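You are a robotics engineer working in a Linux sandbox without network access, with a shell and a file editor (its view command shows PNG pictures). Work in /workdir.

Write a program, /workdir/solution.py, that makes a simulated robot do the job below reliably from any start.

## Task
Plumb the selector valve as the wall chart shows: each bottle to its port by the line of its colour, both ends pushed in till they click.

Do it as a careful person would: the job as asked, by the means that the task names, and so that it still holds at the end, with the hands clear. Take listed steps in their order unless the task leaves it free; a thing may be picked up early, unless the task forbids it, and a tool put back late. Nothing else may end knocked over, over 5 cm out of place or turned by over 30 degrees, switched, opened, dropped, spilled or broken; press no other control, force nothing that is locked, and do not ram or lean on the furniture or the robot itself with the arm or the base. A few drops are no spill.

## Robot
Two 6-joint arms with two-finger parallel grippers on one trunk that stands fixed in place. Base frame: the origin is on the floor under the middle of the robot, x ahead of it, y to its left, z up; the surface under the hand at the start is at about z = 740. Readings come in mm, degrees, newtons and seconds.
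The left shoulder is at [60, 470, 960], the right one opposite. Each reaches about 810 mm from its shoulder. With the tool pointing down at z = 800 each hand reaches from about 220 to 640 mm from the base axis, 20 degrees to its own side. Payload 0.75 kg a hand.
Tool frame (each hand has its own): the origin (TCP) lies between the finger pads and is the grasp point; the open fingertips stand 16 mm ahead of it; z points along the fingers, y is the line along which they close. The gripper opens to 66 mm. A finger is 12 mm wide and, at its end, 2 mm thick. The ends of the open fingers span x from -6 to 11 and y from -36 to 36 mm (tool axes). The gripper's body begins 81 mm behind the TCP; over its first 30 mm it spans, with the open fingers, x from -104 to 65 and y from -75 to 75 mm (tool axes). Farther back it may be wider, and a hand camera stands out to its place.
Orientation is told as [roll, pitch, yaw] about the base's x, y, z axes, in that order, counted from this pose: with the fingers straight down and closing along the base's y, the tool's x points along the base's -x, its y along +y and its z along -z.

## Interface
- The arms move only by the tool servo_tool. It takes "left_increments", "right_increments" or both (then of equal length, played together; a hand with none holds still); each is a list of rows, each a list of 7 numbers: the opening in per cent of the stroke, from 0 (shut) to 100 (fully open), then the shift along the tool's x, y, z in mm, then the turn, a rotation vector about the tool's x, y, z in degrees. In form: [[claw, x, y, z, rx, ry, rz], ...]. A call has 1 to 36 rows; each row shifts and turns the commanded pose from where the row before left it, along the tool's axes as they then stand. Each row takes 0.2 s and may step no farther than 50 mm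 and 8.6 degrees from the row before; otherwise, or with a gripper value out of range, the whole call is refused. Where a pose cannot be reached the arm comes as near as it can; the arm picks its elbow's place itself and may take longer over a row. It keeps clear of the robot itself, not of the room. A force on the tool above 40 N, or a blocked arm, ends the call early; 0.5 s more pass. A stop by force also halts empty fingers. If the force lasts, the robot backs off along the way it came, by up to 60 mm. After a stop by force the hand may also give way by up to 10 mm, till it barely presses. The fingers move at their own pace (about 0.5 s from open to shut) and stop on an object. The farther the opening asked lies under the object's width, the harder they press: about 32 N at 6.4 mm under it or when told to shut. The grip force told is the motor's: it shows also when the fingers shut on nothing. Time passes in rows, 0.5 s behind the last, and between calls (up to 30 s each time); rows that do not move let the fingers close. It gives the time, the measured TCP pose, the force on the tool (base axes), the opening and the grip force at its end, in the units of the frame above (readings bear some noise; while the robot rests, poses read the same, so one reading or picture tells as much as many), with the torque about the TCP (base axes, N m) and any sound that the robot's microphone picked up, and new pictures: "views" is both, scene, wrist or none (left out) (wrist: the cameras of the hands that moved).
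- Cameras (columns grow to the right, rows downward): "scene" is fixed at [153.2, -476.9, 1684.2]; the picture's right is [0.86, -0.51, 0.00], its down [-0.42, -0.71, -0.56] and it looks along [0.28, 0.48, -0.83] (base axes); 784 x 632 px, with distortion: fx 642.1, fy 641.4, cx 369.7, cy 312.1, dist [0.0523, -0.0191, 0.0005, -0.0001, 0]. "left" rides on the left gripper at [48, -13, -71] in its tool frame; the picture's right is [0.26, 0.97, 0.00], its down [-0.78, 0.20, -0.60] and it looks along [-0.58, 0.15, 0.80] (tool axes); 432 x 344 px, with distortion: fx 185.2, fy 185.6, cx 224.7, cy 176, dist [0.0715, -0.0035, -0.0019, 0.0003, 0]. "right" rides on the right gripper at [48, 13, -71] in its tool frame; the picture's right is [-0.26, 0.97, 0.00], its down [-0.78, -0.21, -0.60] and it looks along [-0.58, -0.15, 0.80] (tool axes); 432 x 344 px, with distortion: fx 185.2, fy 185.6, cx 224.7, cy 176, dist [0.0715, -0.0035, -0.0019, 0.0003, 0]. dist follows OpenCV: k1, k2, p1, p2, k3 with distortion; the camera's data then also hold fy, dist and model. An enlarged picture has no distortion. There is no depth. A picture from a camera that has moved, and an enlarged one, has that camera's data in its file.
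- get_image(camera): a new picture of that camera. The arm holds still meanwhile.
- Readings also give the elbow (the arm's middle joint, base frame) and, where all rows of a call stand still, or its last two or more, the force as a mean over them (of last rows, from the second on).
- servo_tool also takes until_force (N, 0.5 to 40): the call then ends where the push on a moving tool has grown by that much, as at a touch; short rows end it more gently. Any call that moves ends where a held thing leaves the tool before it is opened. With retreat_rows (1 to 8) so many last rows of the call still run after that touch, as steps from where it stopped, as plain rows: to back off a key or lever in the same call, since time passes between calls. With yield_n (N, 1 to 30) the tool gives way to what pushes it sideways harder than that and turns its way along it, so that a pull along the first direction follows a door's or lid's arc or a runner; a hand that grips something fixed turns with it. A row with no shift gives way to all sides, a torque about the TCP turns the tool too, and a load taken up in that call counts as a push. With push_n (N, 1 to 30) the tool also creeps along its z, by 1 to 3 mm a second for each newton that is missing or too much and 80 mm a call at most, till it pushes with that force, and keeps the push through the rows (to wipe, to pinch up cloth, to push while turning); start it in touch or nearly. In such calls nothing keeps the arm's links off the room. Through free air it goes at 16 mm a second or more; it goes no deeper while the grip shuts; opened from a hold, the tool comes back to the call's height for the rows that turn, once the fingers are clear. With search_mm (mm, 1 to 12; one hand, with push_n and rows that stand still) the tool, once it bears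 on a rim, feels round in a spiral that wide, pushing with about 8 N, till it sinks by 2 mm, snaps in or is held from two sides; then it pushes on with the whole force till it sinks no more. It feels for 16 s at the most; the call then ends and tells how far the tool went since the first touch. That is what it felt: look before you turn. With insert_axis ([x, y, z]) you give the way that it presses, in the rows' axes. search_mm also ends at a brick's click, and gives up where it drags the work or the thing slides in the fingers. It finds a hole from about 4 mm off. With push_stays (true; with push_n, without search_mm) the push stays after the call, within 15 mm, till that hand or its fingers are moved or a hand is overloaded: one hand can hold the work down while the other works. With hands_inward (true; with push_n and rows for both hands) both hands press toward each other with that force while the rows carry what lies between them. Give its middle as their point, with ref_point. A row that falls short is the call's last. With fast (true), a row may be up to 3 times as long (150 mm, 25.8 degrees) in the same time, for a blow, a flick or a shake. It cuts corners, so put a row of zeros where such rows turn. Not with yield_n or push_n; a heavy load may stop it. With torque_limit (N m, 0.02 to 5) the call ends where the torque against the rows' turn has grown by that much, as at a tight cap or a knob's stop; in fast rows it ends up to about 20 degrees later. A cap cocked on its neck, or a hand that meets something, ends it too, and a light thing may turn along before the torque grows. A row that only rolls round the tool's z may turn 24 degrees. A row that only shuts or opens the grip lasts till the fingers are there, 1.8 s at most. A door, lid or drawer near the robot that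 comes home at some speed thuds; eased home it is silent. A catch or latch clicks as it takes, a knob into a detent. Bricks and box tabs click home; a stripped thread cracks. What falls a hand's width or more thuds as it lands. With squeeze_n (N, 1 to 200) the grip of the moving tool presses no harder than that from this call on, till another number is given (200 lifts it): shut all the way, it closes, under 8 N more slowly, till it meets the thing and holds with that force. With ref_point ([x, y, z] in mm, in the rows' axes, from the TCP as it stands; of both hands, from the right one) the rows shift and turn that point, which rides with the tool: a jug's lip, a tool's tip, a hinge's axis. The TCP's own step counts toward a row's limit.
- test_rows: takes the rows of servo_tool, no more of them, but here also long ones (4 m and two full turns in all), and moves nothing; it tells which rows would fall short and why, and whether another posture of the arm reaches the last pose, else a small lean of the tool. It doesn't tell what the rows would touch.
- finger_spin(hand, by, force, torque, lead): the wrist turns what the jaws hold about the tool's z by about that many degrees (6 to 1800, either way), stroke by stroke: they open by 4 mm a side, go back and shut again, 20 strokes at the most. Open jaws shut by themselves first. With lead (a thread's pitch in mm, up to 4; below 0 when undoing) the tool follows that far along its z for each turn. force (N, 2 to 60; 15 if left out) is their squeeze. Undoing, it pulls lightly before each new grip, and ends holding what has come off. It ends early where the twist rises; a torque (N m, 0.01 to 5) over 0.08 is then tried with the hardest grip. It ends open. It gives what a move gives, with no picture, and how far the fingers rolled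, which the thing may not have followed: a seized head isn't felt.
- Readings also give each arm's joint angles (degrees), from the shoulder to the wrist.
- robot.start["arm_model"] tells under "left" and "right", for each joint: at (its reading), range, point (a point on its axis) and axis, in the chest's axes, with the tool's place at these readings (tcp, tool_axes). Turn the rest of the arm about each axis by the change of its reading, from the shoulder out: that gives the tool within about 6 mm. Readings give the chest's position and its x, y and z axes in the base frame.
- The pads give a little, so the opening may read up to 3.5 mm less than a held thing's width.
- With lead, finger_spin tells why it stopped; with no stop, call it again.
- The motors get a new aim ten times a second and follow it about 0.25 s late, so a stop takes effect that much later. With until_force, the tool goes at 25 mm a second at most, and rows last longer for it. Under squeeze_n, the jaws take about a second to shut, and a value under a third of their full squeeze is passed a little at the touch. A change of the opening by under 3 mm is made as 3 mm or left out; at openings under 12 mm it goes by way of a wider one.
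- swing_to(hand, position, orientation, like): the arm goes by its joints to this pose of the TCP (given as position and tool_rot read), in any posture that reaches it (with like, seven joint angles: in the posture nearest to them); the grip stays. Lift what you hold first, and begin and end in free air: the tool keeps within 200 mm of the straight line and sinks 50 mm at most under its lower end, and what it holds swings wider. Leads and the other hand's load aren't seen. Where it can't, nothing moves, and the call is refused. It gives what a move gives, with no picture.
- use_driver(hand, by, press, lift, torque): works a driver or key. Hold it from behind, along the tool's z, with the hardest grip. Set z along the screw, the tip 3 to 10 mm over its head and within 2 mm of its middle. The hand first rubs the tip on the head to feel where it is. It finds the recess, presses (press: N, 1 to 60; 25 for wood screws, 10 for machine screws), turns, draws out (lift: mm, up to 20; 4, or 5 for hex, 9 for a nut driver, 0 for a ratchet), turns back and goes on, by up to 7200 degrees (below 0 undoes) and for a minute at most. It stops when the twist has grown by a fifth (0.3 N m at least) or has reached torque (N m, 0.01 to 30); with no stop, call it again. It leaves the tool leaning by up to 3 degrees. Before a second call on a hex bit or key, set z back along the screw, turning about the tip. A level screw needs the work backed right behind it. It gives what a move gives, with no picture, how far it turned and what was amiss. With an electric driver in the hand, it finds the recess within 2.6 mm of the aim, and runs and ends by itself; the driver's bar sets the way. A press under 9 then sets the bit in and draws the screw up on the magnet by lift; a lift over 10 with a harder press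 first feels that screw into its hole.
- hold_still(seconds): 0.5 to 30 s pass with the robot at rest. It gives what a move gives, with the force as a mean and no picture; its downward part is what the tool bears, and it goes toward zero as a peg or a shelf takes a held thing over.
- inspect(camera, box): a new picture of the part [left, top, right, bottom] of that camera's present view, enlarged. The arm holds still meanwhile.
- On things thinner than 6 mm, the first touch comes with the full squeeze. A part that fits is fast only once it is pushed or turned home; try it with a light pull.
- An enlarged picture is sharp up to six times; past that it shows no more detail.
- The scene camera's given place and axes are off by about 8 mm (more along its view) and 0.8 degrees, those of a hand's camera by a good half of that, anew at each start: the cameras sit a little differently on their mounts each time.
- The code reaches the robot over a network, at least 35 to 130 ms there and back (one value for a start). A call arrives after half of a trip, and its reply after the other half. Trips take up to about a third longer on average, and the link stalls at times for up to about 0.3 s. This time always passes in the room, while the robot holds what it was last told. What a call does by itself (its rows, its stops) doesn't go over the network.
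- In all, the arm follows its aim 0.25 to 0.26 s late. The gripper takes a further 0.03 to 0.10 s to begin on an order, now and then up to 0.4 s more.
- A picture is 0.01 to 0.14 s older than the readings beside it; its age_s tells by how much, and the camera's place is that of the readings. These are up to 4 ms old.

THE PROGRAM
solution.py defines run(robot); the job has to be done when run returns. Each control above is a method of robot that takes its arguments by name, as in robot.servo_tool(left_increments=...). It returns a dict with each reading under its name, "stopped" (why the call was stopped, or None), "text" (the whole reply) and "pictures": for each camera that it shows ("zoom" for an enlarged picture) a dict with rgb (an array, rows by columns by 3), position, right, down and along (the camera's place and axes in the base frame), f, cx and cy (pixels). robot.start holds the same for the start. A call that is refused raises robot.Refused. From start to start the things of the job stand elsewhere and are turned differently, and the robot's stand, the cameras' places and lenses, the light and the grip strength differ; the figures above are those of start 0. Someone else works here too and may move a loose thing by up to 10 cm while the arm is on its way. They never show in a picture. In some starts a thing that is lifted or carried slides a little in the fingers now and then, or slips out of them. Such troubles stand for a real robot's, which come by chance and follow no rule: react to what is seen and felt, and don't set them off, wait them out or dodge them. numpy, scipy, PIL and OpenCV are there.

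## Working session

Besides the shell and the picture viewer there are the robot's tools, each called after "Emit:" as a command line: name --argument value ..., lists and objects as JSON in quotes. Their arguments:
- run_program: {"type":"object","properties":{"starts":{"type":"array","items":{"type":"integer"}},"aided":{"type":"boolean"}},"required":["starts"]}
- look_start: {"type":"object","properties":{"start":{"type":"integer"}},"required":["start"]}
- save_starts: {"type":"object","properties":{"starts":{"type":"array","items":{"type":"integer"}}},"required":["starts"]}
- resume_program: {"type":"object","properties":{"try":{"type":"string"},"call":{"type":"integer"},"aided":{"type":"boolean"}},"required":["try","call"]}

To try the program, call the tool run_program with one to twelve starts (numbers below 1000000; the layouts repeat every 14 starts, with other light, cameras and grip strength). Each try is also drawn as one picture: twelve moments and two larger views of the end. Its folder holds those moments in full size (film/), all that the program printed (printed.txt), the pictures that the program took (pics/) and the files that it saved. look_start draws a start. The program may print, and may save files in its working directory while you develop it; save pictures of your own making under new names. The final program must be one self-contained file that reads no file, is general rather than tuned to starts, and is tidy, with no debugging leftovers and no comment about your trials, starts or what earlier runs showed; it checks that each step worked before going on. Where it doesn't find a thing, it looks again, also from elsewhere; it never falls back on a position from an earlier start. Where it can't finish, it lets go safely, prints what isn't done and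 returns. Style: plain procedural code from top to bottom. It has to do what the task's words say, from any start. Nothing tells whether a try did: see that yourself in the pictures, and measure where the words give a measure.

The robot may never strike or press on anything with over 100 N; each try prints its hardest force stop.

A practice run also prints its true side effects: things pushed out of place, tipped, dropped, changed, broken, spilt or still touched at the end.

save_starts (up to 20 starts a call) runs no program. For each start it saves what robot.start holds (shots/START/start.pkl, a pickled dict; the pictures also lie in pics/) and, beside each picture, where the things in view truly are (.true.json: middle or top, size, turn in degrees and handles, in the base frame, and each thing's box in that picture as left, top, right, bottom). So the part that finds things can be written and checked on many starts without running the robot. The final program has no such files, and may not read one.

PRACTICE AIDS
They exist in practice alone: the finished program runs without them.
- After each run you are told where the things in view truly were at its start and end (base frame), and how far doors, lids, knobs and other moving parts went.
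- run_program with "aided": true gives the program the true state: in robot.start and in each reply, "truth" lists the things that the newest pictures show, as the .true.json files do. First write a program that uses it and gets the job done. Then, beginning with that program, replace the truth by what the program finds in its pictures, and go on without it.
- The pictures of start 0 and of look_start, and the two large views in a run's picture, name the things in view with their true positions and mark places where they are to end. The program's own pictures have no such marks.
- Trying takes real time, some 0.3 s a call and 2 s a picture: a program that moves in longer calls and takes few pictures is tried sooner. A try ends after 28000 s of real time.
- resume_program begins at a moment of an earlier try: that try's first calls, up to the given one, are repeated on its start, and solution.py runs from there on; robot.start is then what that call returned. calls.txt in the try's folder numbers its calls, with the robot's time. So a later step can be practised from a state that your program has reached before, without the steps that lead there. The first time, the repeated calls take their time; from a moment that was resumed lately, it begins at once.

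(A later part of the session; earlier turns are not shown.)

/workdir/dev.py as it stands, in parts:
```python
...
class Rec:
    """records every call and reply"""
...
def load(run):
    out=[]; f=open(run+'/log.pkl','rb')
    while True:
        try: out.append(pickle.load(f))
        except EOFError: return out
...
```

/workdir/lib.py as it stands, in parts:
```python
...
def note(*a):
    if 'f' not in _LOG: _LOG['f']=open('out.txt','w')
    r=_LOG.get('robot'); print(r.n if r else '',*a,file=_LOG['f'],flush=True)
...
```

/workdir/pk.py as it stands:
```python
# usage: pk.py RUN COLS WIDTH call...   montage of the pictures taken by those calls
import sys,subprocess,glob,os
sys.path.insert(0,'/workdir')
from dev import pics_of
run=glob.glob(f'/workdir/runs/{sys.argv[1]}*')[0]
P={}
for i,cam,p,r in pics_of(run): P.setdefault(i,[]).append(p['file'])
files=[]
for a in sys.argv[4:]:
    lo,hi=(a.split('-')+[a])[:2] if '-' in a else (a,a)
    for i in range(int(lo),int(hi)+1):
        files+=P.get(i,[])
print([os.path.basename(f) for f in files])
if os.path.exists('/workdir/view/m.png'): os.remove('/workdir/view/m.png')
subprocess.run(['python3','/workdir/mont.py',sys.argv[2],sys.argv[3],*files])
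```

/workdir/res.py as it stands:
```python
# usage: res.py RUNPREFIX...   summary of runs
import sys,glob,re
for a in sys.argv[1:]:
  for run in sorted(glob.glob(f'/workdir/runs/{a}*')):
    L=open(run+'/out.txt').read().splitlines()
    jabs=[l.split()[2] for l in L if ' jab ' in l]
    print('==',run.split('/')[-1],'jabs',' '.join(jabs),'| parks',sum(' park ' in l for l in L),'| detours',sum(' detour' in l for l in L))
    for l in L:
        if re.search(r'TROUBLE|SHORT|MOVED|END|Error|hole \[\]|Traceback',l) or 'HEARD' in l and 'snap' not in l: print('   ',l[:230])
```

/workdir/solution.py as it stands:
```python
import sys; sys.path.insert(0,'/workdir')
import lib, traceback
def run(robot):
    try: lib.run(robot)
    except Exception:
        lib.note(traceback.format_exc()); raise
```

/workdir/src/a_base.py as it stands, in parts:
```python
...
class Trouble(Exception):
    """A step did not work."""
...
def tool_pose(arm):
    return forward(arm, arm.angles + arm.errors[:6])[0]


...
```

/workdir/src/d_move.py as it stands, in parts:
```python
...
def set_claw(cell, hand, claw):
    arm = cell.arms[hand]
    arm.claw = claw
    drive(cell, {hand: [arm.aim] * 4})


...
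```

Emit:
run_program --starts '[100001,234567,345680,456791,567893,678905,789012,890126]'

```text
start 100001: the program ran to its end; ended at 598 s after 454 calls; force stops 0; side effects: none; picture: runs/039_start100001/film.png
truly, at the start (base frame, mm): green line middle [236.0, 53.0, 743.0]; green connector middle [223.0, 293.0, 747.0], turned -1.0 degrees; green connector middle [248.0, -188.0, 747.0], turned -5.0 degrees; red line middle [284.0, 49.0, 743.0]; red connector middle [285.0, 290.0, 747.0], turned -13.0 degrees; red connector middle [282.0, -192.0, 747.0], turned -6.0 degrees; purple line middle [326.0, 17.0, 743.0]; purple connector middle [329.0, 257.0, 747.0], turned -8.0 degrees; purple connector middle [324.0, -224.0, 747.0], turned -5.0 degrees; yellow line middle [359.0, 40.0, 743.0]; yellow connector middle [359.0, 281.0, 747.0], turned -9.0 degrees; yellow connector middle [359.0, -201.0, 747.0], turned -8.0 degrees; blue line middle [398.0, 42.0, 743.0]; blue connector middle [398.0, 283.0, 747.0], turned -5.0 degrees; blue connector middle [398.0, -199.0, 747.0], turned -7.0 degrees; bottle station middle [492.0, 179.0, 826.0], turned -93.0 degrees
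truly, at the end (base frame, mm): green line middle [346.0, 32.0, 762.0]; green connector middle [428.0, 182.0, 780.0], turned 47.0 degrees; green connector middle [460.0, -135.0, 779.0], turned 109.0 degrees; red line middle [365.0, 119.0, 768.0]; red connector middle [433.0, 282.0, 780.0], turned 91.0 degrees; red connector middle [483.0, -52.0, 780.0], turned -113.0 degrees; purple line middle [330.0, 1.0, 756.0]; purple connector middle [423.0, 83.0, 780.0], turned 14.0 degrees; purple connector middle [471.0, -94.0, 780.0], turned -122.0 degrees; yellow line middle [352.0, 108.0, 759.0]; yellow connector middle [430.0, 232.0, 780.0], turned 50.0 degrees; yellow connector middle [495.0, -11.0, 780.0], turned -108.0 degrees; blue line middle [337.0, -15.0, 756.0]; blue connector middle [425.0, 132.0, 780.0], turned 63.0 degrees; blue connector middle [447.0, -176.0, 780.0], turned -136.0 degrees; bottle station middle [492.0, 179.0, 826.0], turned -93.0 degrees
all five lines are plugged in at both ends

start 234567: the program ran to its end; ended at 617 s after 486 calls; force stops 0; side effects: none; picture: runs/039_start234567/film.png
truly, at the start (base frame, mm): green line middle [311.0, -94.0, 743.0]; green connector middle [295.0, 146.0, 747.0], turned 0.0 degrees; green connector middle [328.0, -334.0, 747.0], turned -4.0 degrees; red line middle [375.0, -71.0, 743.0]; red connector middle [372.0, 170.0, 747.0], turned -12.0 degrees; red connector middle [378.0, -312.0, 747.0], turned -5.0 degrees; purple line middle [419.0, -87.0, 743.0]; purple connector middle [415.0, 154.0, 747.0], turned -6.0 degrees; purple connector middle [423.0, -328.0, 747.0], turned -4.0 degrees; yellow line middle [454.0, -11.0, 743.0]; yellow connector middle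 [443.0, 230.0, 747.0], turned -4.0 degrees; yellow connector middle [466.0, -251.0, 747.0], turned -3.0 degrees; blue line middle [495.0, -104.0, 743.0]; blue connector middle [489.0, 137.0, 747.0], turned -4.0 degrees; blue connector middle [502.0, -345.0, 747.0], turned -5.0 degrees; bottle station middle [625.0, 68.0, 826.0], turned -83.0 degrees
truly, at the end (base frame, mm): green line middle [460.0, -104.0, 764.0]; green connector middle [562.0, 59.0, 780.0], turned -80.0 degrees; green connector middle [551.0, -266.0, 780.0], turned -22.0 degrees; red line middle [458.0, -14.0, 761.0]; red connector middle [549.0, 158.0, 780.0], turned -22.0 degrees; red connector middle [547.0, -180.0, 780.0], turned -33.0 degrees; purple line middle [443.0, -128.0, 757.0]; purple connector middle [575.0, -39.0, 780.0], turned -83.0 degrees; purple connector middle [549.0, -223.0, 780.0], turned -177.0 degrees; yellow line middle [458.0, -46.0, 756.0]; yellow connector middle [556.0, 109.0, 780.0], turned -74.0 degrees; yellow connector middle [545.0, -138.0, 780.0], turned 144.0 degrees; blue line middle [464.0, -147.0, 756.0]; blue connector middle [568.0, 10.0, 780.0], turned -80.0 degrees; blue connector middle [553.0, -309.0, 779.0], turned 104.0 degrees; selector valve middle [613.0, -220.0, 797.0], turned -87.0 degrees
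all five lines are plugged in at both ends

start 345680: the program ran to its end; ended at 644 s after 494 calls; force stops 0; side effects: none; picture: runs/039_start345680/film.png
truly, at the start (base frame, mm): green line middle [255.0, -26.0, 743.0]; green connector middle [258.0, 214.0, 747.0], turned -10.0 degrees; green connector middle [258.0, -266.0, 747.0], turned -4.0 degrees; red line middle [307.0, -99.0, 743.0]; red connector middle [324.0, 138.0, 747.0], turned -20.0 degrees; red connector middle [333.0, -337.0, 747.0], turned 4.0 degrees; purple line middle [370.0, -65.0, 743.0]; purple connector middle [363.0, 176.0, 747.0], turned -6.0 degrees; purple connector middle [377.0, -306.0, 747.0], turned -3.0 degrees; yellow line middle [409.0, -60.0, 743.0]; yellow connector middle [409.0, 181.0, 747.0], turned -9.0 degrees; yellow connector middle [409.0, -301.0, 747.0], turned -8.0 degrees; blue line middle [456.0, -102.0, 743.0]; blue connector middle [459.0, 138.0, 747.0], turned -6.0 degrees; blue connector middle [453.0, -343.0, 747.0], turned -8.0 degrees; bottle station middle [570.0, 72.0, 826.0], turned -92.0 degrees
truly, at the end (base frame, mm): green line middle [425.0, -99.0, 766.0]; green connector middle [506.0, 74.0, 780.0], turned 66.0 degrees; green connector middle [512.0, -270.0, 780.0], turned 104.0 degrees; red line middle [425.0, -7.0, 767.0]; red connector middle [510.0, 174.0, 780.0], turned -78.0 degrees; red connector middle [498.0, -185.0, 780.0], turned -171.0 degrees; purple line middle [389.0, -132.0, 755.0]; purple connector middle [502.0, -25.0, 779.0], turned -89.0 degrees; purple connector middle [505.0, -227.0, 780.0], turned 106.0 degrees; yellow line middle [394.0, -9.0, 755.0]; yellow connector middle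 [507.0, 124.0, 780.0], turned 65.0 degrees; yellow connector middle [490.0, -143.0, 780.0], turned -171.0 degrees; blue line middle [428.0, -148.0, 755.0]; blue connector middle [504.0, 24.0, 780.0], turned -81.0 degrees; blue connector middle [520.0, -312.0, 780.0], turned 105.0 degrees; selector valve middle [569.0, -216.0, 797.0], turned -80.0 degrees
all five lines are plugged in at both ends

start 456791: the program ran to its end; ended at 587 s after 471 calls; force stops 0; side effects: none; picture: runs/039_start456791/film.png
truly, at the start (base frame, mm): green line middle [236.0, 53.0, 743.0]; green connector middle [223.0, 293.0, 747.0], turned -1.0 degrees; green connector middle [248.0, -188.0, 747.0], turned -5.0 degrees; red line middle [284.0, 49.0, 743.0]; red connector middle [285.0, 290.0, 747.0], turned -13.0 degrees; red connector middle [282.0, -192.0, 747.0], turned -6.0 degrees; purple line middle [326.0, 17.0, 743.0]; purple connector middle [329.0, 257.0, 747.0], turned -8.0 degrees; purple connector middle [324.0, -224.0, 747.0], turned -5.0 degrees; yellow line middle [359.0, 40.0, 743.0]; yellow connector middle [359.0, 281.0, 747.0], turned -9.0 degrees; yellow connector middle [359.0, -201.0, 747.0], turned -8.0 degrees; blue line middle [398.0, 42.0, 743.0]; blue connector middle [398.0, 283.0, 747.0], turned -5.0 degrees; blue connector middle [398.0, -199.0, 747.0], turned -7.0 degrees; bottle station middle [492.0, 179.0, 826.0], turned -93.0 degrees
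truly, at the end (base frame, mm): green line middle [350.0, 29.0, 762.0]; green connector middle [428.0, 182.0, 780.0], turned 66.0 degrees; green connector middle [465.0, -140.0, 780.0], turned 146.0 degrees; red line middle [368.0, 116.0, 768.0]; red connector middle [433.0, 282.0, 780.0], turned 86.0 degrees; red connector middle [485.0, -56.0, 780.0], turned -110.0 degrees; purple line middle [334.0, 1.0, 756.0]; purple connector middle [423.0, 83.0, 780.0], turned 34.0 degrees; purple connector middle [475.0, -98.0, 780.0], turned -138.0 degrees; yellow line middle [353.0, 105.0, 759.0]; yellow connector middle [430.0, 232.0, 780.0], turned 23.0 degrees; yellow connector middle [495.0, -14.0, 780.0], turned -104.0 degrees; blue line middle [342.0, -19.0, 756.0]; blue connector middle [425.0, 132.0, 780.0], turned -58.0 degrees; blue connector middle [455.0, -181.0, 780.0], turned -120.0 degrees; bottle station middle [492.0, 179.0, 826.0], turned -93.0 degrees
all five lines are plugged in at both ends

start 567893: the program ran to its end; ended at 659 s after 509 calls; force stops 0; side effects: none; picture: runs/039_start567893/film.png
truly, at the start (base frame, mm): green line middle [311.0, -94.0, 743.0]; green connector middle [295.0, 146.0, 747.0], turned 0.0 degrees; green connector middle [328.0, -334.0, 747.0], turned -4.0 degrees; red line middle [375.0, -71.0, 743.0]; red connector middle [372.0, 170.0, 747.0], turned -12.0 degrees; red connector middle [378.0, -312.0, 747.0], turned -5.0 degrees; purple line middle [419.0, -87.0, 743.0]; purple connector middle [415.0, 154.0, 747.0], turned -6.0 degrees; purple connector middle [423.0, -328.0, 747.0], turned -4.0 degrees; yellow line middle [454.0, -11.0, 743.0]; yellow connector middle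 [443.0, 230.0, 747.0], turned -4.0 degrees; yellow connector middle [466.0, -251.0, 747.0], turned -3.0 degrees; blue line middle [495.0, -104.0, 743.0]; blue connector middle [489.0, 137.0, 747.0], turned -4.0 degrees; blue connector middle [502.0, -345.0, 747.0], turned -5.0 degrees; selector valve middle [612.0, -220.0, 797.0], turned -87.0 degrees
truly, at the end (base frame, mm): green line middle [460.0, -105.0, 763.0]; green connector middle [562.0, 60.0, 780.0], turned -79.0 degrees; green connector middle [551.0, -267.0, 780.0], turned -115.0 degrees; red line middle [458.0, -14.0, 760.0]; red connector middle [549.0, 159.0, 780.0], turned -24.0 degrees; red connector middle [546.0, -181.0, 780.0], turned -116.0 degrees; purple line middle [442.0, -143.0, 756.0]; purple connector middle [573.0, -39.0, 779.0], turned -82.0 degrees; purple connector middle [548.0, -224.0, 780.0], turned -119.0 degrees; yellow line middle [456.0, -44.0, 755.0]; yellow connector middle [555.0, 109.0, 779.0], turned 22.0 degrees; yellow connector middle [543.0, -138.0, 780.0], turned 139.0 degrees; blue line middle [463.0, -146.0, 758.0]; blue connector middle [568.0, 10.0, 779.0], turned -79.0 degrees; blue connector middle [553.0, -309.0, 780.0], turned 97.0 degrees; selector valve middle [613.0, -220.0, 797.0], turned -87.0 degrees
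all five lines are plugged in at both ends

start 678905: the program ran to its end; ended at 641 s after 497 calls; force stops 0; side effects: none; picture: runs/039_start678905/film.png
truly, at the start (base frame, mm): green line middle [213.0, 49.0, 743.0]; green connector middle [225.0, 289.0, 747.0], turned -7.0 degrees; green connector middle [200.0, -192.0, 747.0], turned -11.0 degrees; red line middle [257.0, 82.0, 743.0]; red connector middle [264.0, 323.0, 747.0], turned -14.0 degrees; red connector middle [249.0, -159.0, 747.0], turned -7.0 degrees; purple line middle [301.0, 107.0, 743.0]; purple connector middle [302.0, 347.0, 747.0], turned -7.0 degrees; purple connector middle [301.0, -134.0, 747.0], turned -5.0 degrees; yellow line middle [341.0, 76.0, 743.0]; yellow connector middle [340.0, 316.0, 747.0], turned -7.0 degrees; yellow connector middle [343.0, -165.0, 747.0], turned -6.0 degrees; blue line middle [392.0, 111.0, 743.0]; blue connector middle [385.0, 352.0, 747.0], turned -4.0 degrees; blue connector middle [399.0, -130.0, 747.0], turned -5.0 degrees; bottle station middle [608.0, 221.0, 826.0], turned -107.0 degrees
truly, at the end (base frame, mm): green line middle [419.0, 97.0, 765.0]; green connector middle [547.0, 240.0, 779.0], turned 48.0 degrees; green connector middle [458.0, -94.0, 779.0], turned -141.0 degrees; red line middle [448.0, 186.0, 767.0]; red connector middle [576.0, 336.0, 780.0], turned 73.0 degrees; red connector middle [475.0, -10.0, 779.0], turned -108.0 degrees; purple line middle [380.0, 76.0, 755.0]; purple connector middle [518.0, 144.0, 780.0], turned -31.0 degrees; purple connector middle [467.0, -52.0, 780.0], turned -116.0 degrees; yellow line middle [421.0, 193.0, 756.0]; yellow connector middle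 [561.0, 288.0, 780.0], turned 66.0 degrees; yellow connector middle [484.0, 32.0, 779.0], turned -103.0 degrees; blue line middle [407.0, 51.0, 756.0]; blue connector middle [532.0, 192.0, 780.0], turned -15.0 degrees; blue connector middle [450.0, -136.0, 780.0], turned -114.0 degrees; rotor plate middle [385.0, -515.0, 744.0], turned -90.0 degrees
all five lines are plugged in at both ends

start 789012: the program ran to its end; ended at 587 s after 461 calls; force stops 0; side effects: none; picture: runs/039_start789012/film.png
truly, at the start (base frame, mm): green line middle [237.0, 9.0, 743.0]; green connector middle [227.0, 250.0, 747.0], turned -2.0 degrees; green connector middle [247.0, -232.0, 747.0], turned -6.0 degrees; red line middle [272.0, -30.0, 743.0]; red connector middle [261.0, 210.0, 747.0], turned -10.0 degrees; red connector middle [283.0, -271.0, 747.0], turned -3.0 degrees; purple line middle [327.0, -22.0, 743.0]; purple connector middle [325.0, 219.0, 747.0], turned -7.0 degrees; purple connector middle [328.0, -263.0, 747.0], turned -4.0 degrees; yellow line middle [358.0, -55.0, 743.0]; yellow connector middle [356.0, 186.0, 747.0], turned -7.0 degrees; yellow connector middle [359.0, -295.0, 747.0], turned -6.0 degrees; blue line middle [395.0, -23.0, 743.0]; blue connector middle [392.0, 218.0, 747.0], turned -5.0 degrees; blue connector middle [397.0, -263.0, 747.0], turned -6.0 degrees; bottle station middle [538.0, 138.0, 826.0], turned -62.0 degrees
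truly, at the end (base frame, mm): green line middle [415.0, -74.0, 762.0]; green connector middle [482.0, 107.0, 780.0], turned 6.0 degrees; green connector middle [541.0, -213.0, 780.0], turned 161.0 degrees; red line middle [391.0, 8.0, 762.0]; red connector middle [434.0, 195.0, 780.0], turned 49.0 degrees; red connector middle [530.0, -127.0, 780.0], turned -69.0 degrees; purple line middle [417.0, -102.0, 757.0]; purple connector middle [530.0, 19.0, 780.0], turned -59.0 degrees; purple connector middle [536.0, -170.0, 780.0], turned -57.0 degrees; yellow line middle [385.0, -3.0, 756.0]; yellow connector middle [458.0, 151.0, 780.0], turned 26.0 degrees; yellow connector middle [526.0, -84.0, 779.0], turned -123.0 degrees; blue line middle [431.0, -118.0, 756.0]; blue connector middle [506.0, 63.0, 780.0], turned -58.0 degrees; blue connector middle [548.0, -255.0, 780.0], turned 106.0 degrees; bottle station middle [539.0, 138.0, 826.0], turned -62.0 degrees
all five lines are plugged in at both ends

start 890126: the program ran to its end; ended at 625 s after 488 calls; force stops 0; side effects: none; picture: runs/039_start890126/film.png
truly, at the start (base frame, mm): green line middle [255.0, -26.0, 743.0]; green connector middle [258.0, 214.0, 747.0], turned -10.0 degrees; green connector middle [258.0, -266.0, 747.0], turned -4.0 degrees; red line middle [307.0, -99.0, 743.0]; red connector middle [324.0, 138.0, 747.0], turned -20.0 degrees; red connector middle [333.0, -337.0, 747.0], turned 4.0 degrees; purple line middle [370.0, -65.0, 743.0]; purple connector middle [363.0, 176.0, 747.0], turned -6.0 degrees; purple connector middle [377.0, -306.0, 747.0], turned -3.0 degrees; yellow line middle [409.0, -60.0, 743.0]; yellow connector middle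 [409.0, 181.0, 747.0], turned -9.0 degrees; yellow connector middle [409.0, -301.0, 747.0], turned -8.0 degrees; blue line middle [456.0, -102.0, 743.0]; blue connector middle [459.0, 138.0, 747.0], turned -6.0 degrees; blue connector middle [453.0, -343.0, 747.0], turned -8.0 degrees; bottle station middle [570.0, 72.0, 826.0], turned -92.0 degrees
truly, at the end (base frame, mm): green line middle [421.0, -99.0, 765.0]; green connector middle [507.0, 73.0, 779.0], turned 45.0 degrees; green connector middle [510.0, -268.0, 780.0], turned 93.0 degrees; red line middle [424.0, -6.0, 766.0]; red connector middle [510.0, 173.0, 780.0], turned -79.0 degrees; red connector middle [496.0, -184.0, 781.0], turned -18.0 degrees; purple line middle [389.0, -130.0, 755.0]; purple connector middle [505.0, -27.0, 780.0], turned -89.0 degrees; purple connector middle [503.0, -226.0, 780.0], turned -63.0 degrees; yellow line middle [393.0, -8.0, 755.0]; yellow connector middle [509.0, 123.0, 779.0], turned -24.0 degrees; yellow connector middle [489.0, -141.0, 780.0], turned -99.0 degrees; blue line middle [424.0, -148.0, 755.0]; blue connector middle [506.0, 23.0, 780.0], turned -75.0 degrees; blue connector middle [516.0, -311.0, 780.0], turned 101.0 degrees; selector valve middle [567.0, -216.0, 797.0], turned -81.0 degrees
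all five lines are plugged in at both ends
```

```bash
cd /workdir && python res.py 039 | cut -c1-200 | uniq | head -60
```

```text
== 039_start100001 jabs 11 11 8 12.5 11 11 8 11 9.5 11 | parks 1 | detours 0
    454 END []
== 039_start234567 jabs 14 9.5 11 9.5 14 6.5 11 11 14 6.5 | parks 0 | detours 0
    486 END []
== 039_start345680 jabs 9.5 11 8 8 9.5 9.5 8 8 9.5 8 | parks 2 | detours 0
    494 END []
== 039_start456791 jabs 11 16 8 11 9.5 11 8 11 11 11 | parks 1 | detours 0
    120    FACE MOVED [ 500.66 -103.59  790.07]
    471 END []
== 039_start567893 jabs 14 8 9.5 8 11 8 9.5 8 12.5 9.5 | parks 2 | detours 0
    509 END []
== 039_start678905 jabs 9.5 11 8 12.5 9.5 11 9.5 21 8 11 | parks 2 | detours 0
    497 END []
== 039_start789012 jabs 14 8 11 9.5 16 8 11 8 12.5 8 | parks 1 | detours 0
    461 END []
== 039_start890126 jabs 8 9.5 9.5 8 16 8 8 8 14 8 | parks 1 | detours 0
    488 END []
```

```bash
cd /workdir && cat > stats.py <<'EOF'
import re,glob,sys,numpy as np
np.set_printoptions(precision=2,suppress=True,linewidth=200)
num=lambda s:[float(x) for x in re.findall(r'-?\d+\.?\d*(?:e[-+]?\d+)?',s)]
S=[];H=[];hole=[];seen=[];lean=[];pl=[];J=[]
for a in sys.argv[1:]:
 for f in sorted(glob.glob(f'runs/{a}*/out.txt')):
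    last={}
    for l in open(f):
        w=l.split()
        if ' pick ' in l: last.pop(w[-1],None)
        if '   held ' in l:
            v=np.array(num(l[l.index('['):])); H.append(v)
            if w[2] in last:
                d=v-last[w[2]]
                if np.abs(d[:3]).max()>2 or np.abs(d[3:6]).max()>5: print(f[5:21],l.strip(),d[:6])
            last[w[2]]=v
        if 'standing' in l: S.append(num(l[l.index('['):]))
        if ' hole ' in l: hole.append((num(l[l.index('['):])+[0,0,0])[:3])
        if ' seen ' in l: seen.append(num(l[l.index('['):])[-2])
        if ' lean ' in l: lean.append(num(l)[-1])
        if '   plug ' in l: pl.append(num(l)[-1])
        if ' jab ' in l: J.append(num(l[l.index('['):]))
for n,A in (('standing',S),('held',H),('hole',hole),('seen',seen),('leeway',lean),('plug',pl),('jab',J)):
    print(n,len(A)); print(np.percentile(np.array(A),[0,2,50,98,100],axis=0).T)
EOF
python stats.py 038_start1 038_start2 039
```

```text
038_start18/out. 334    held right [ 0.05 -0.05 15.19] [   0.97 -149.26    3.67] 1.69 12.2 [-1.55  0.84  0.01 -2.77  0.11 -5.27]
038_start19/out. 306    held left [ 0.1   0.13 19.91] [  -1.2  -150.15   -1.05] 1.63 11.9 [-0.97  0.07  2.11 -0.54 -0.79  0.85]
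038_start19/out. 380    held left [ 0.58  0.17 14.  ] [  -0.01 -157.49    2.43] 1.63 12.2 [-0.38  0.2   0.45 -0.02 -7.21  0.43]
038_start20/out. 202    held left [ 0.82  0.16 14.59] [  -0.35 -155.59    0.7 ] 1.73 12.2 [-0.25  0.4   0.42  0.2  -5.71  0.92]
038_start20/out. 458    held right [ 1.96  0.47 17.09] [  -0.98 -150.33    1.58] 1.71 12.0 [ 0.58  0.32  0.85 -3.99 -1.06 -9.85]
039_start345680/ 117    held right [ 1.29  0.18 15.22] [  -2.84 -150.61  -11.8 ] 1.73 12.4 [-1.61 -0.05  2.09  0.47 -1.08 -1.49]
039_start678905/ 334    held right [ 2.04 -0.07 14.71] [   5.41 -150.99    9.57] 1.63 12.8 [-0.67  0.18  0.6   0.63  0.01  7.17]
standing 260
[[-1.28 -1.11 -0.17  0.62  0.83]
 [-0.11  0.51  1.42  2.17  2.28]
 [-3.04 -2.19 -1.19  0.08  0.45]
 [ 1.62  1.63  1.7   1.75  1.77]]
held 402
[[  -2.18   -1.44    0.56    2.55    3.08]
 [  -1.23   -0.91    0.12    0.91    1.39]
 [   9.82   11.47   14.27   17.18   19.91]
 [  -3.31   -2.47   -0.23    2.69    5.41]
 [-159.76 -154.08 -150.41 -148.38 -142.26]
 [ -11.8    -8.08   -0.08    6.4    11.43]
 [   1.4     1.47    1.68    1.77    1.81]
 [  11.9    12.1    12.2    12.5    12.8 ]]
hole 130
[[ 0.83  0.9   0.97  0.98  0.99]
 [-3.86 -1.36 -0.1   1.22  1.57]
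 [-5.82 -3.58 -0.97  0.25  0.32]]
seen 156
[0.89 1.14 1.73 1.85 1.86]
leeway 390
[ 6. 14. 34. 57. 60.]
plug 441
[1.4  1.47 1.72 1.79 1.83]
jab 130
[[ -1.4   -0.86   0.11   0.94   3.19]
 [ -1.37  -1.2   -0.12   1.2    1.72]
 [-15.3  -10.78  -8.    -5.71  -4.7 ]]
```

```bash
cd /workdir && cat > drv_drop.py <<'EOF'
import sys; sys.path.insert(0,'/workdir')
import lib, traceback, numpy as np, dev
dev.Rec.cap=1400
def run(robot):
    rng=np.random.default_rng(int(abs(robot.start['left_position'][0]*10+robot.start['right_position'][1]*1000)))
    plan={}
    for c in rng.permutation(list(lib.HUES))[:3]: plan[str(c)]=(str(rng.choice(['left','right'])),str(rng.choice(['lift','mid','look','aim'])))
    def drop(cell,hand,colour,phase):
        if plan.get(colour)==(hand,phase) and cell.arms[hand].held:
            plan.pop(colour); lib.note('DROP',colour,hand,phase,lib.tool_pose(cell.arms[hand])[0])
            lib.set_claw(cell,hand,60.0); lib.set_claw(cell,hand,0.0); return True
    carry,sight,aim=lib.carry,lib.sight_socket,lib.aim_at_hole; state={}
    def carry2(cell,hand,colour):
        state['c']=colour
        if any([drop(cell,h,colour,'lift') for h in lib.HANDS]): raise lib.Trouble('a move ended early: the held thing left the tool')
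        carry(cell,hand,colour)
        if any([drop(cell,h,colour,'mid') for h in lib.HANDS]): raise lib.Trouble('a move ended early: the held thing left the tool')
    def sight2(cell,hand,colour):
        r=sight(cell,hand,colour); drop(cell,hand,colour,'look'); return r
    def aim2(cell,hand,socket):
        r=aim(cell,hand,socket)
        if drop(cell,hand,state['c'],'aim'): raise lib.Trouble('a move ended early: the held thing left the tool')
        return r
    lib.carry,lib.sight_socket,lib.aim_at_hole=carry2,sight2,aim2
    try: lib.run(robot)
    except Exception:
        lib.note(traceback.format_exc()); raise
EOF
cp drv_drop.py solution.py; sed -i 's/TROUBLE|SHORT/DROP|TROUBLE|SHORT/' res.py
```

```text
(no output)
```

Emit:
run_program --starts '[15,21,22,23]' --aided true

```text
start 15: the program ran to its end; ended at 760 s after 579 calls; force stops 0; side effects: none; picture: runs/040_start15/film.png
truly, at the start (base frame, mm): green line middle [223.0, -7.0, 743.0]; green connector middle [222.0, 234.0, 747.0], turned -4.0 degrees; green connector middle [225.0, -248.0, 747.0], turned -8.0 degrees; red line middle [269.0, 35.0, 743.0]; red connector middle [273.0, 276.0, 747.0], turned -13.0 degrees; red connector middle [266.0, -205.0, 747.0], turned -6.0 degrees; purple line middle [305.0, 41.0, 743.0]; purple connector middle [306.0, 281.0, 747.0], turned -7.0 degrees; purple connector middle [305.0, -200.0, 747.0], turned -5.0 degrees; yellow line middle [354.0, -39.0, 743.0]; yellow connector middle [348.0, 201.0, 747.0], turned -5.0 degrees; yellow connector middle [361.0, -280.0, 747.0], turned -5.0 degrees; blue line middle [431.0, -12.0, 743.0]; blue connector middle [446.0, 229.0, 747.0], turned -9.0 degrees; blue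 connector middle [416.0, -252.0, 747.0], turned -11.0 degrees; selector valve middle [549.0, -137.0, 797.0], turned -75.0 degrees
truly, at the end (base frame, mm): green line middle [401.0, -38.0, 765.0]; green connector middle [483.0, 141.0, 779.0], turned 17.0 degrees; green connector middle [499.0, -194.0, 780.0], turned -85.0 degrees; red line middle [393.0, 55.0, 763.0]; red connector middle [470.0, 239.0, 780.0], turned 35.0 degrees; red connector middle [477.0, -110.0, 779.0], turned -154.0 degrees; purple line middle [376.0, -66.0, 756.0]; purple connector middle [496.0, 42.0, 779.0], turned -69.0 degrees; purple connector middle [488.0, -153.0, 780.0], turned -147.0 degrees; yellow line middle [365.0, 47.0, 754.0]; yellow connector middle [477.0, 190.0, 779.0], turned 13.0 degrees; yellow connector middle [466.0, -69.0, 780.0], turned -124.0 degrees; blue line middle [408.0, -84.0, 755.0]; blue connector middle [490.0, 91.0, 780.0], turned 35.0 degrees; blue connector middle [508.0, -236.0, 779.0], turned 128.0 degrees; bottle station middle [547.0, 149.0, 826.0], turned -82.0 degrees
a move ended early: the held thing left the tool
the right hand has lost hold of the yellow plug
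a move ended early: the held thing left the tool
a move ended early: the held thing left the tool
all five lines are plugged in at both ends

start 21: the program ran to its end; ended at 687 s after 528 calls; force stops 0; side effects: none; picture: runs/040_start21/film.png
truly, at the start (base frame, mm): green line middle [233.0, 51.0, 743.0]; green connector middle [232.0, 291.0, 747.0], turned -4.0 degrees; green connector middle [235.0, -190.0, 747.0], turned -8.0 degrees; red line middle [281.0, 112.0, 743.0]; red connector middle [282.0, 353.0, 747.0], turned -13.0 degrees; red connector middle [281.0, -129.0, 747.0], turned -6.0 degrees; purple line middle [311.0, 75.0, 743.0]; purple connector middle [313.0, 316.0, 747.0], turned -7.0 degrees; purple connector middle [310.0, -166.0, 747.0], turned -5.0 degrees; yellow line middle [345.0, 72.0, 743.0]; yellow connector middle [348.0, 312.0, 747.0], turned -8.0 degrees; yellow connector middle [342.0, -169.0, 747.0], turned -7.0 degrees; blue line middle [388.0, 84.0, 743.0]; blue connector middle [392.0, 325.0, 747.0], turned -6.0 degrees; blue connector middle [384.0, -157.0, 747.0], turned -8.0 degrees; bottle station middle [510.0, 236.0, 826.0], turned -90.0 degrees
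truly, at the end (base frame, mm): green line middle [408.0, 54.0, 768.0]; green connector middle [445.0, 236.0, 781.0], turned 164.0 degrees; green connector middle [533.0, -103.0, 779.0], turned -151.0 degrees; red line middle [402.0, 147.0, 772.0]; red connector middle [444.0, 336.0, 780.0], turned 80.0 degrees; red connector middle [512.0, -19.0, 780.0], turned -94.0 degrees; purple line middle [374.0, 14.0, 755.0]; purple connector middle [446.0, 136.0, 780.0], turned -60.0 degrees; purple connector middle [523.0, -61.0, 780.0], turned -109.0 degrees; yellow line middle [370.0, 141.0, 756.0]; yellow connector middle [444.0, 286.0, 780.0], turned 40.0 degrees; yellow connector middle [502.0, 23.0, 780.0], turned -77.0 degrees; blue line middle [413.0, 5.0, 757.0]; blue connector middle [446.0, 186.0, 780.0], turned 97.0 degrees; blue connector middle [544.0, -144.0, 780.0], turned -146.0 degrees; bottle station middle [510.0, 236.0, 826.0], turned -90.0 degrees
a move ended early: the held thing left the tool
the right hand has lost hold of the yellow plug
the left hand has lost hold of the red plug
all five lines are plugged in at both ends

start 22: the program ran to its end; ended at 758 s after 574 calls; force stops 0; side effects: none; picture: runs/040_start22/film.png
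truly, at the start (base frame, mm): green line middle [236.0, 55.0, 743.0]; green connector middle [233.0, 296.0, 747.0], turned -4.0 degrees; green connector middle [238.0, -186.0, 747.0], turned -8.0 degrees; red line middle [265.0, 126.0, 743.0]; red connector middle [257.0, 366.0, 747.0], turned -10.0 degrees; red connector middle [274.0, -115.0, 747.0], turned -3.0 degrees; purple line middle [311.0, 42.0, 743.0]; purple connector middle [318.0, 282.0, 747.0], turned -9.0 degrees; purple connector middle [304.0, -199.0, 747.0], turned -6.0 degrees; yellow line middle [362.0, 112.0, 743.0]; yellow connector middle [358.0, 353.0, 747.0], turned -6.0 degrees; yellow connector middle [365.0, -129.0, 747.0], turned -5.0 degrees; blue line middle [457.0, 139.0, 743.0]; blue connector middle [470.0, 380.0, 747.0], turned -9.0 degrees; blue connector middle [444.0, -101.0, 747.0], turned -10.0 degrees; selector valve middle [577.0, -76.0, 797.0], turned -86.0 degrees
truly, at the end (base frame, mm): green line middle [443.0, 49.0, 766.0]; green connector middle [556.0, 212.0, 780.0], turned -30.0 degrees; green connector middle [515.0, -123.0, 779.0], turned -127.0 degrees; red line middle [441.0, 138.0, 763.0]; red connector middle [545.0, 310.0, 780.0], turned -56.0 degrees; red connector middle [510.0, -37.0, 780.0], turned -88.0 degrees; purple line middle [423.0, 21.0, 757.0]; purple connector middle [565.0, 112.0, 780.0], turned -74.0 degrees; purple connector middle [513.0, -80.0, 780.0], turned 120.0 degrees; yellow line middle [420.0, 141.0, 756.0]; yellow connector middle [551.0, 261.0, 780.0], turned -56.0 degrees; yellow connector middle [507.0, 6.0, 780.0], turned -87.0 degrees; blue line middle [446.0, 10.0, 756.0]; blue connector middle [561.0, 161.0, 780.0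], turned -11.0 degrees; blue connector middle [518.0, -166.0, 780.0], turned 155.0 degrees; rotor plate middle [385.0, -515.0, 744.0], turned -90.0 degrees
a move ended early: the held thing left the tool
a move ended early: the held thing left the tool
the left hand has lost hold of the purple plug
all five lines are plugged in at both ends

start 23: the program ran to its end; ended at 1175 s after 878 calls; force stops 0; side effects: none; picture: runs/040_start23/film.png
truly, at the start (base frame, mm): green line middle [221.0, -35.0, 743.0]; green connector middle [200.0, 205.0, 747.0], turned 1.0 degrees; green connector middle [242.0, -275.0, 747.0], turned -3.0 degrees; red line middle [276.0, -46.0, 743.0]; red connector middle [265.0, 194.0, 747.0], turned -10.0 degrees; red connector middle [287.0, -287.0, 747.0], turned -3.0 degrees; purple line middle [311.0, -31.0, 743.0]; purple connector middle [296.0, 209.0, 747.0], turned -4.0 degrees; purple connector middle [326.0, -272.0, 747.0], turned -1.0 degrees; yellow line middle [359.0, -10.0, 743.0]; yellow connector middle [359.0, 231.0, 747.0], turned -9.0 degrees; yellow connector middle [359.0, -251.0, 747.0], turned -8.0 degrees; blue line middle [422.0, -60.0, 743.0]; blue connector middle [452.0, 179.0, 747.0], turned -13.0 degrees; blue connector middle [392.0, -299.0, 747.0], turned -14.0 degrees; bottle station middle [568.0, 145.0, 826.0], turned -79.0 degrees
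truly, at the end (base frame, mm): green line middle [383.0, -16.0, 762.0]; green connector middle [504.0, 133.0, 779.0], turned 23.0 degrees; green connector middle [458.0, -194.0, 780.0], turned -140.0 degrees; red line middle [393.0, 62.0, 761.0]; red connector middle [486.0, 230.0, 780.0], turned 87.0 degrees; red connector middle [487.0, -113.0, 780.0], turned 143.0 degrees; purple line middle [381.0, -55.0, 757.0]; purple connector middle [524.0, 34.0, 780.0], turned -78.0 degrees; purple connector middle [473.0, -154.0, 780.0], turned -123.0 degrees; yellow line middle [386.0, 53.0, 757.0]; yellow connector middle [495.0, 181.0, 780.0], turned -78.0 degrees; yellow connector middle [502.0, -73.0, 780.0], turned -113.0 degrees; blue line middle [393.0, -42.0, 762.0]; blue connector middle [515.0, 83.0, 780.0], turned -79.0 degrees; blue connector middle [442.0, -234.0, 780.0], turned -127.0 degrees; selector valve middle [533.0, -176.0, 797.0], turned -110.0 degrees
a move ended early: the held thing left the tool
a move ended early: the held thing left the tool
the purple plug has slid too far in the left hand
a move was refused: row 1 steps farther than a row can; nothing moved
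a move was refused: row 1 steps farther than a row can; nothing moved
the purple plug is not where it was
the left hand finds no loose purple plug
the left hand finds no loose purple plug
the left hand finds no loose purple plug
a move ended early: the held thing left the tool
the right hand has lost hold of the green plug
the left hand has lost hold of the purple plug
not seen home in the station: blue
all five lines are plugged in at both ends
```

```bash
cd /workdir && python res.py 040 | cut -c1-150 | uniq | head -80
```

```text
== 040_start15 jabs 12.5 6.5 9.5 11 14 8 8 14 8 11 | parks 3 | detours 0
    145 DROP yellow right lift [ 370.56 -245.69  826.61]
    147 TROUBLE carry2 a move ended early: the held thing left the tool
    159 TROUBLE plug_in the right hand has lost hold of the yellow plug
    349 DROP red left mid [423.47 194.98 898.48]
    350    HEARD thud
    351 TROUBLE carry2 a move ended early: the held thing left the tool
    417    FACE MOVED [515.66 152.78 784.03]
    483 DROP green left mid [435.88 141.16 893.94]
    484    HEARD thud
    485 TROUBLE carry2 a move ended early: the held thing left the tool
    579 END []
== 040_start21 jabs 6.5 9.5 8 8 9.5 9.5 8 6.5 9.5 8 | parks 1 | detours 0
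    79 DROP blue left mid [392.41 202.17 903.72]
    80    HEARD thud
    81 TROUBLE carry2 a move ended early: the held thing left the tool
    204 DROP yellow right look [458.14 -39.5  905.87]
    205    HEARD thud
    206 TROUBLE plug_in the right hand has lost hold of the yellow plug
    354 DROP red left look [391.15 293.74 901.76]
    355    HEARD thud
    356 TROUBLE plug_in the left hand has lost hold of the red plug
    528 END []
== 040_start22 jabs 8 11 11 11 9.5 8 8 9.5 9.5 11 | parks 1 | detours 0
    106 DROP blue left mid [499.01 169.28 896.66]
    107    HEARD thud
    108 TROUBLE carry2 a move ended early: the held thing left the tool
    241 DROP yellow right aim [479.81   5.46 802.  ]
    243 TROUBLE plug_in a move ended early: the held thing left the tool
    323 DROP purple left look [501.38 140.13 892.96]
    325 TROUBLE plug_in the left hand has lost hold of the purple plug
    574 END []
== 040_start23 jabs 11 11 12.5 9.5 11 12.5 11 9.5 11 16 11 | parks 5 | detours 0
    152 DROP yellow left aim [468.89 176.68 789.17]
    154 TROUBLE plug_in a move ended early: the held thing left the tool
    262 DROP purple left mid [455.62  66.59 895.94]
    264 TROUBLE carry2 a move ended early: the held thing left the tool
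    315 TROUBLE plug_in the purple plug has slid too far in the left hand
    315 TROUBLE lay_down a move was refused: row 1 steps farther than a row can; nothing moved
    316 TROUBLE let_go a move was refused: row 1 steps farther than a row can; nothing moved
    342 TROUBLE pick_up the purple plug is not where it was
    366 TROUBLE pick_up the left hand finds no loose purple plug
    387 TROUBLE pick_up the left hand finds no loose purple plug
    408 TROUBLE pick_up the left hand finds no loose purple plug
    549 DROP green right lift [ 326.18 -231.79  823.65]
    550    HEARD thud
    551 TROUBLE carry2 a move ended early: the held thing left the tool
    563 TROUBLE plug_in the right hand has lost hold of the green plug
    708 TROUBLE plug_in the left hand has lost hold of the purple plug
    876 END []
```

```bash
cd /workdir && awk '$1>=262 && $1<=345' runs/040_start23/out.txt | cut -c1-140 | grep -v -E "push|lean"; echo ...; awk '$1>=640 && $1<=876' runs/040_start23/out.txt | cut -c1-140 | grep -E "pick|HEARD|standing left|TROUBLE|park|seen" | head -50; python - <<'EOF'
from lib import *
L=load('runs/040_start23')
for i in (308,309,310,311,312,313,314,315,316,317):
    n,kw,r=L[i]; print(i,n,np.round(kw.get('left_increments',[[0]]),1).tolist()[:1],r.get('left_position'),r.get('left_joint angles'))
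EOF
```

```text
262 DROP purple left mid [455.62  66.59 895.94]
264 TROUBLE carry2 a move ended early: the held thing left the tool
269 purple insert right
271    face right [(6, array([-1.21, -0.48,  1.  ]), 0.1), (6, array([-1.21, -0.46,  1.02]), 0.1)]
272    held right [-0.01  0.37 14.31] [   0.4  -149.48    0.2 ] 1.72 12.2
275    held right [-0.21 -0.16 14.75] [   0.49 -149.57   -0.72] 1.67 12.2
276    hole [(0.93, array([-0.69, -2.17]))]
286    HEARD snap
286    jab 11 [ 0.6   0.54 -7.31]
292    face right [(7, array([ 1.08, -1.14, -1.06]), -0.1), (7, array([ 1.07, -1.15, -1.08]), -0.1)]
293    standing right purple [-0.01  1.53 -1.95] 1.71
295 purple pick left
298    seen left purple [454.04  56.44 751.44] 25 1.51 748.4
298    style (30, 0, 0) 14.1
300    plug 12 [451.71  53.19 751.26] [ 0.26  3.19 -0.01] 1.63
302    plug 0 [451.23  53.12 750.29] [ 0.68  3.32 -0.02] 1.55
304    plug 0 [450.7   53.03 750.12] [-0.52  2.06  0.01] 1.54
306    miss [-0.35 -1.11 -0.97]
307    gap 12.2 [ 1.4   1.14 14.7 ]
309    held left [-2.77 -0.36 21.28] [   3.66 -146.67    3.37] 1.29 12.2
310    held left [-4.86  0.44 23.67] [  -1.32 -148.48  -10.29] 1.35 12.2
310 purple insert left
313    face left [(6, array([-0.07,  1.16, -0.01]), 0.0), (6, array([-0.07,  1.21,  0.05]), 0.0)]
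314    held left [-2.07  0.06 17.26] [  -1.64 -147.73   -7.89] 1.38 12.4
315    held left [-5.44  0.17 22.1 ] [  -2.12 -149.84  -12.93] 1.35 12.4
315 TROUBLE plug_in the purple plug has slid too far in the left hand
315    park [466.71  96.49 756.38] 12 22
315 TROUBLE lay_down a move was refused: row 1 steps farther than a row can; nothing moved
316 TROUBLE let_go a move was refused: row 1 steps farther than a row can; nothing moved
318 purple pick left
327    seen left purple [508.39  37.46 703.37] 26 1.47 748.4
330    seen left purple [473.23  75.59 710.4 ] 9 1.44 748.4
333    seen left purple [455.22  65.2  744.5 ] 14 1.32 748.4
336    seen left purple [455.24  65.31 755.63] 11 1.68 748.4
336    style (30, 0, 0) 20.5
338    plug 12 [450.45  63.64 755.76] [-12.89  17.11   1.95] 1.61
340    plug 0 [450.32  63.65 754.07] [-12.42  16.77   1.84] 1.41
342    plug 0 [453.07  65.31 750.95] [-10.94  13.95   1.34] 1.11
342 TROUBLE pick_up the purple plug is not where it was
...
652    HEARD snap
664    standing left blue [-0.32  1.51  1.59] 1.72
665    standing left green [-0.17  1.19 -0.47] 1.65
666    standing left red [ 0.27  1.25 -1.22] 1.7
667    standing left yellow [ 0.2   1.18 -1.22] 1.71
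670    standing left blue [-0.6   1.34  1.22] 1.73
681 purple pick left
684    seen left purple [480.22  56.16 712.46] 18 1.25 748.4
691    seen left purple [461.51  64.9  753.32] 14 1.58 748.4
708 TROUBLE plug_in the left hand has lost hold of the purple plug
708    park [415.51 122.61 756.38] 12 30
718 purple pick left
725    seen left purple [431.01  83.72 737.46] 16 1.51 748.4
759    HEARD snap
766    standing left purple [-0.51  1.56 -0.95] 1.71
771    standing left blue [ 0.66 -1.37  0.55] 0.49
772    standing left green [-0.2   0.94 -0.6 ] 1.65
773    standing left purple [-0.41  1.43 -1.07] 1.71
774    standing left red [ 0.3   1.29 -1.35] 1.69
775    standing left yellow [ 0.51  1.38 -0.93] 1.71
778    standing left blue [0.03 0.02 1.03] 0.52
781    standing left blue [-1.07 -0.91  1.27] 0.49
784    standing left blue [-0.02 -2.1   1.14] 0.52
795 blue pick left
814    seen left blue [497.89 115.54 751.43] 17 1.27 748.4
815    seen left blue [460.24 110.2  755.85] -165 0.85 748.4
816    seen left blue [399.54  67.4  720.67] 41 0.85 748.4
819    seen left blue [506.27 109.18 749.99] 18 1.5 748.4
822    seen left blue [498.65 111.19 754.77] 18 1.69 748.4
849    HEARD snap
856    standing left blue [ 0.07  1.07 -1.35] 1.69
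861    standing left blue [-0.06  0.94 -1.34] 1.7
862    standing left green [-0.    1.5   0.54] 1.66
863    standing left purple [-0.44  1.42 -1.01] 1.71
864    standing left red [ 0.28  1.27 -1.17] 1.69
865    standing left yellow [ 0.21  1.34 -1.18] 1.72
308 servo_tool [[0.0, -0.6, 1.2, -10.9, -0.3, 0.2, 0.2]] [417.4, 46.2, 815.7] [59.5, 48.4, 0.0, 65.7, -30.6, 66.3, 101.1]
309 inspect [[0]] None None
310 inspect [[0]] None None
311 servo_tool [[0.0, -18.8, -2.7, -9.5, 0.2, -0.3, 1.1]] [443.0, 66.1, 875.6] [56.6, 44.7, 0.0, 61.0, -30.3, 74.6, 81.7]
312 servo_tool [[0.0, 0.7, -1.4, -2.7, 0.1, -0.2, 0.2]] [444.3, 64.0, 882.2] [56.7, 44.7, 0.0, 59.9, -30.4, 75.4, 81.5]
313 inspect [[0]] None None
314 inspect [[0]] None None
315 inspect [[0]] None None
316 servo_tool [[34.0, 0.0, 0.0, 0.0, 0.0, 0.0, 0.0]] [441.8, 55.3, 912.9] [57.5, 41.8, 0.0, 59.4, -30.6, 75.7, 81.4]
317 servo_tool [[100.0, 5.7, 26.9, 21.6, -0.9, 3.2, -3.8]] [285.9, 261.9, 927.4] [41.4, -4.3, 0.0, 121.3, 2.1, 62.1, 92.1]
```

```bash
cd /workdir && python pk.py 040_start23 4 400 297 298 304 309 310 314 315 335 664 691 708 771
```

```text
['337_left.png', '338_zoom.png', '344_zoom.png', '350_zoom.png', '351_zoom.png', '355_zoom.png', '356_zoom.png', '380_left.png', '721_zoom.png', '749_zoom.png', '767_zoom.png', '831_zoom.png']
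```

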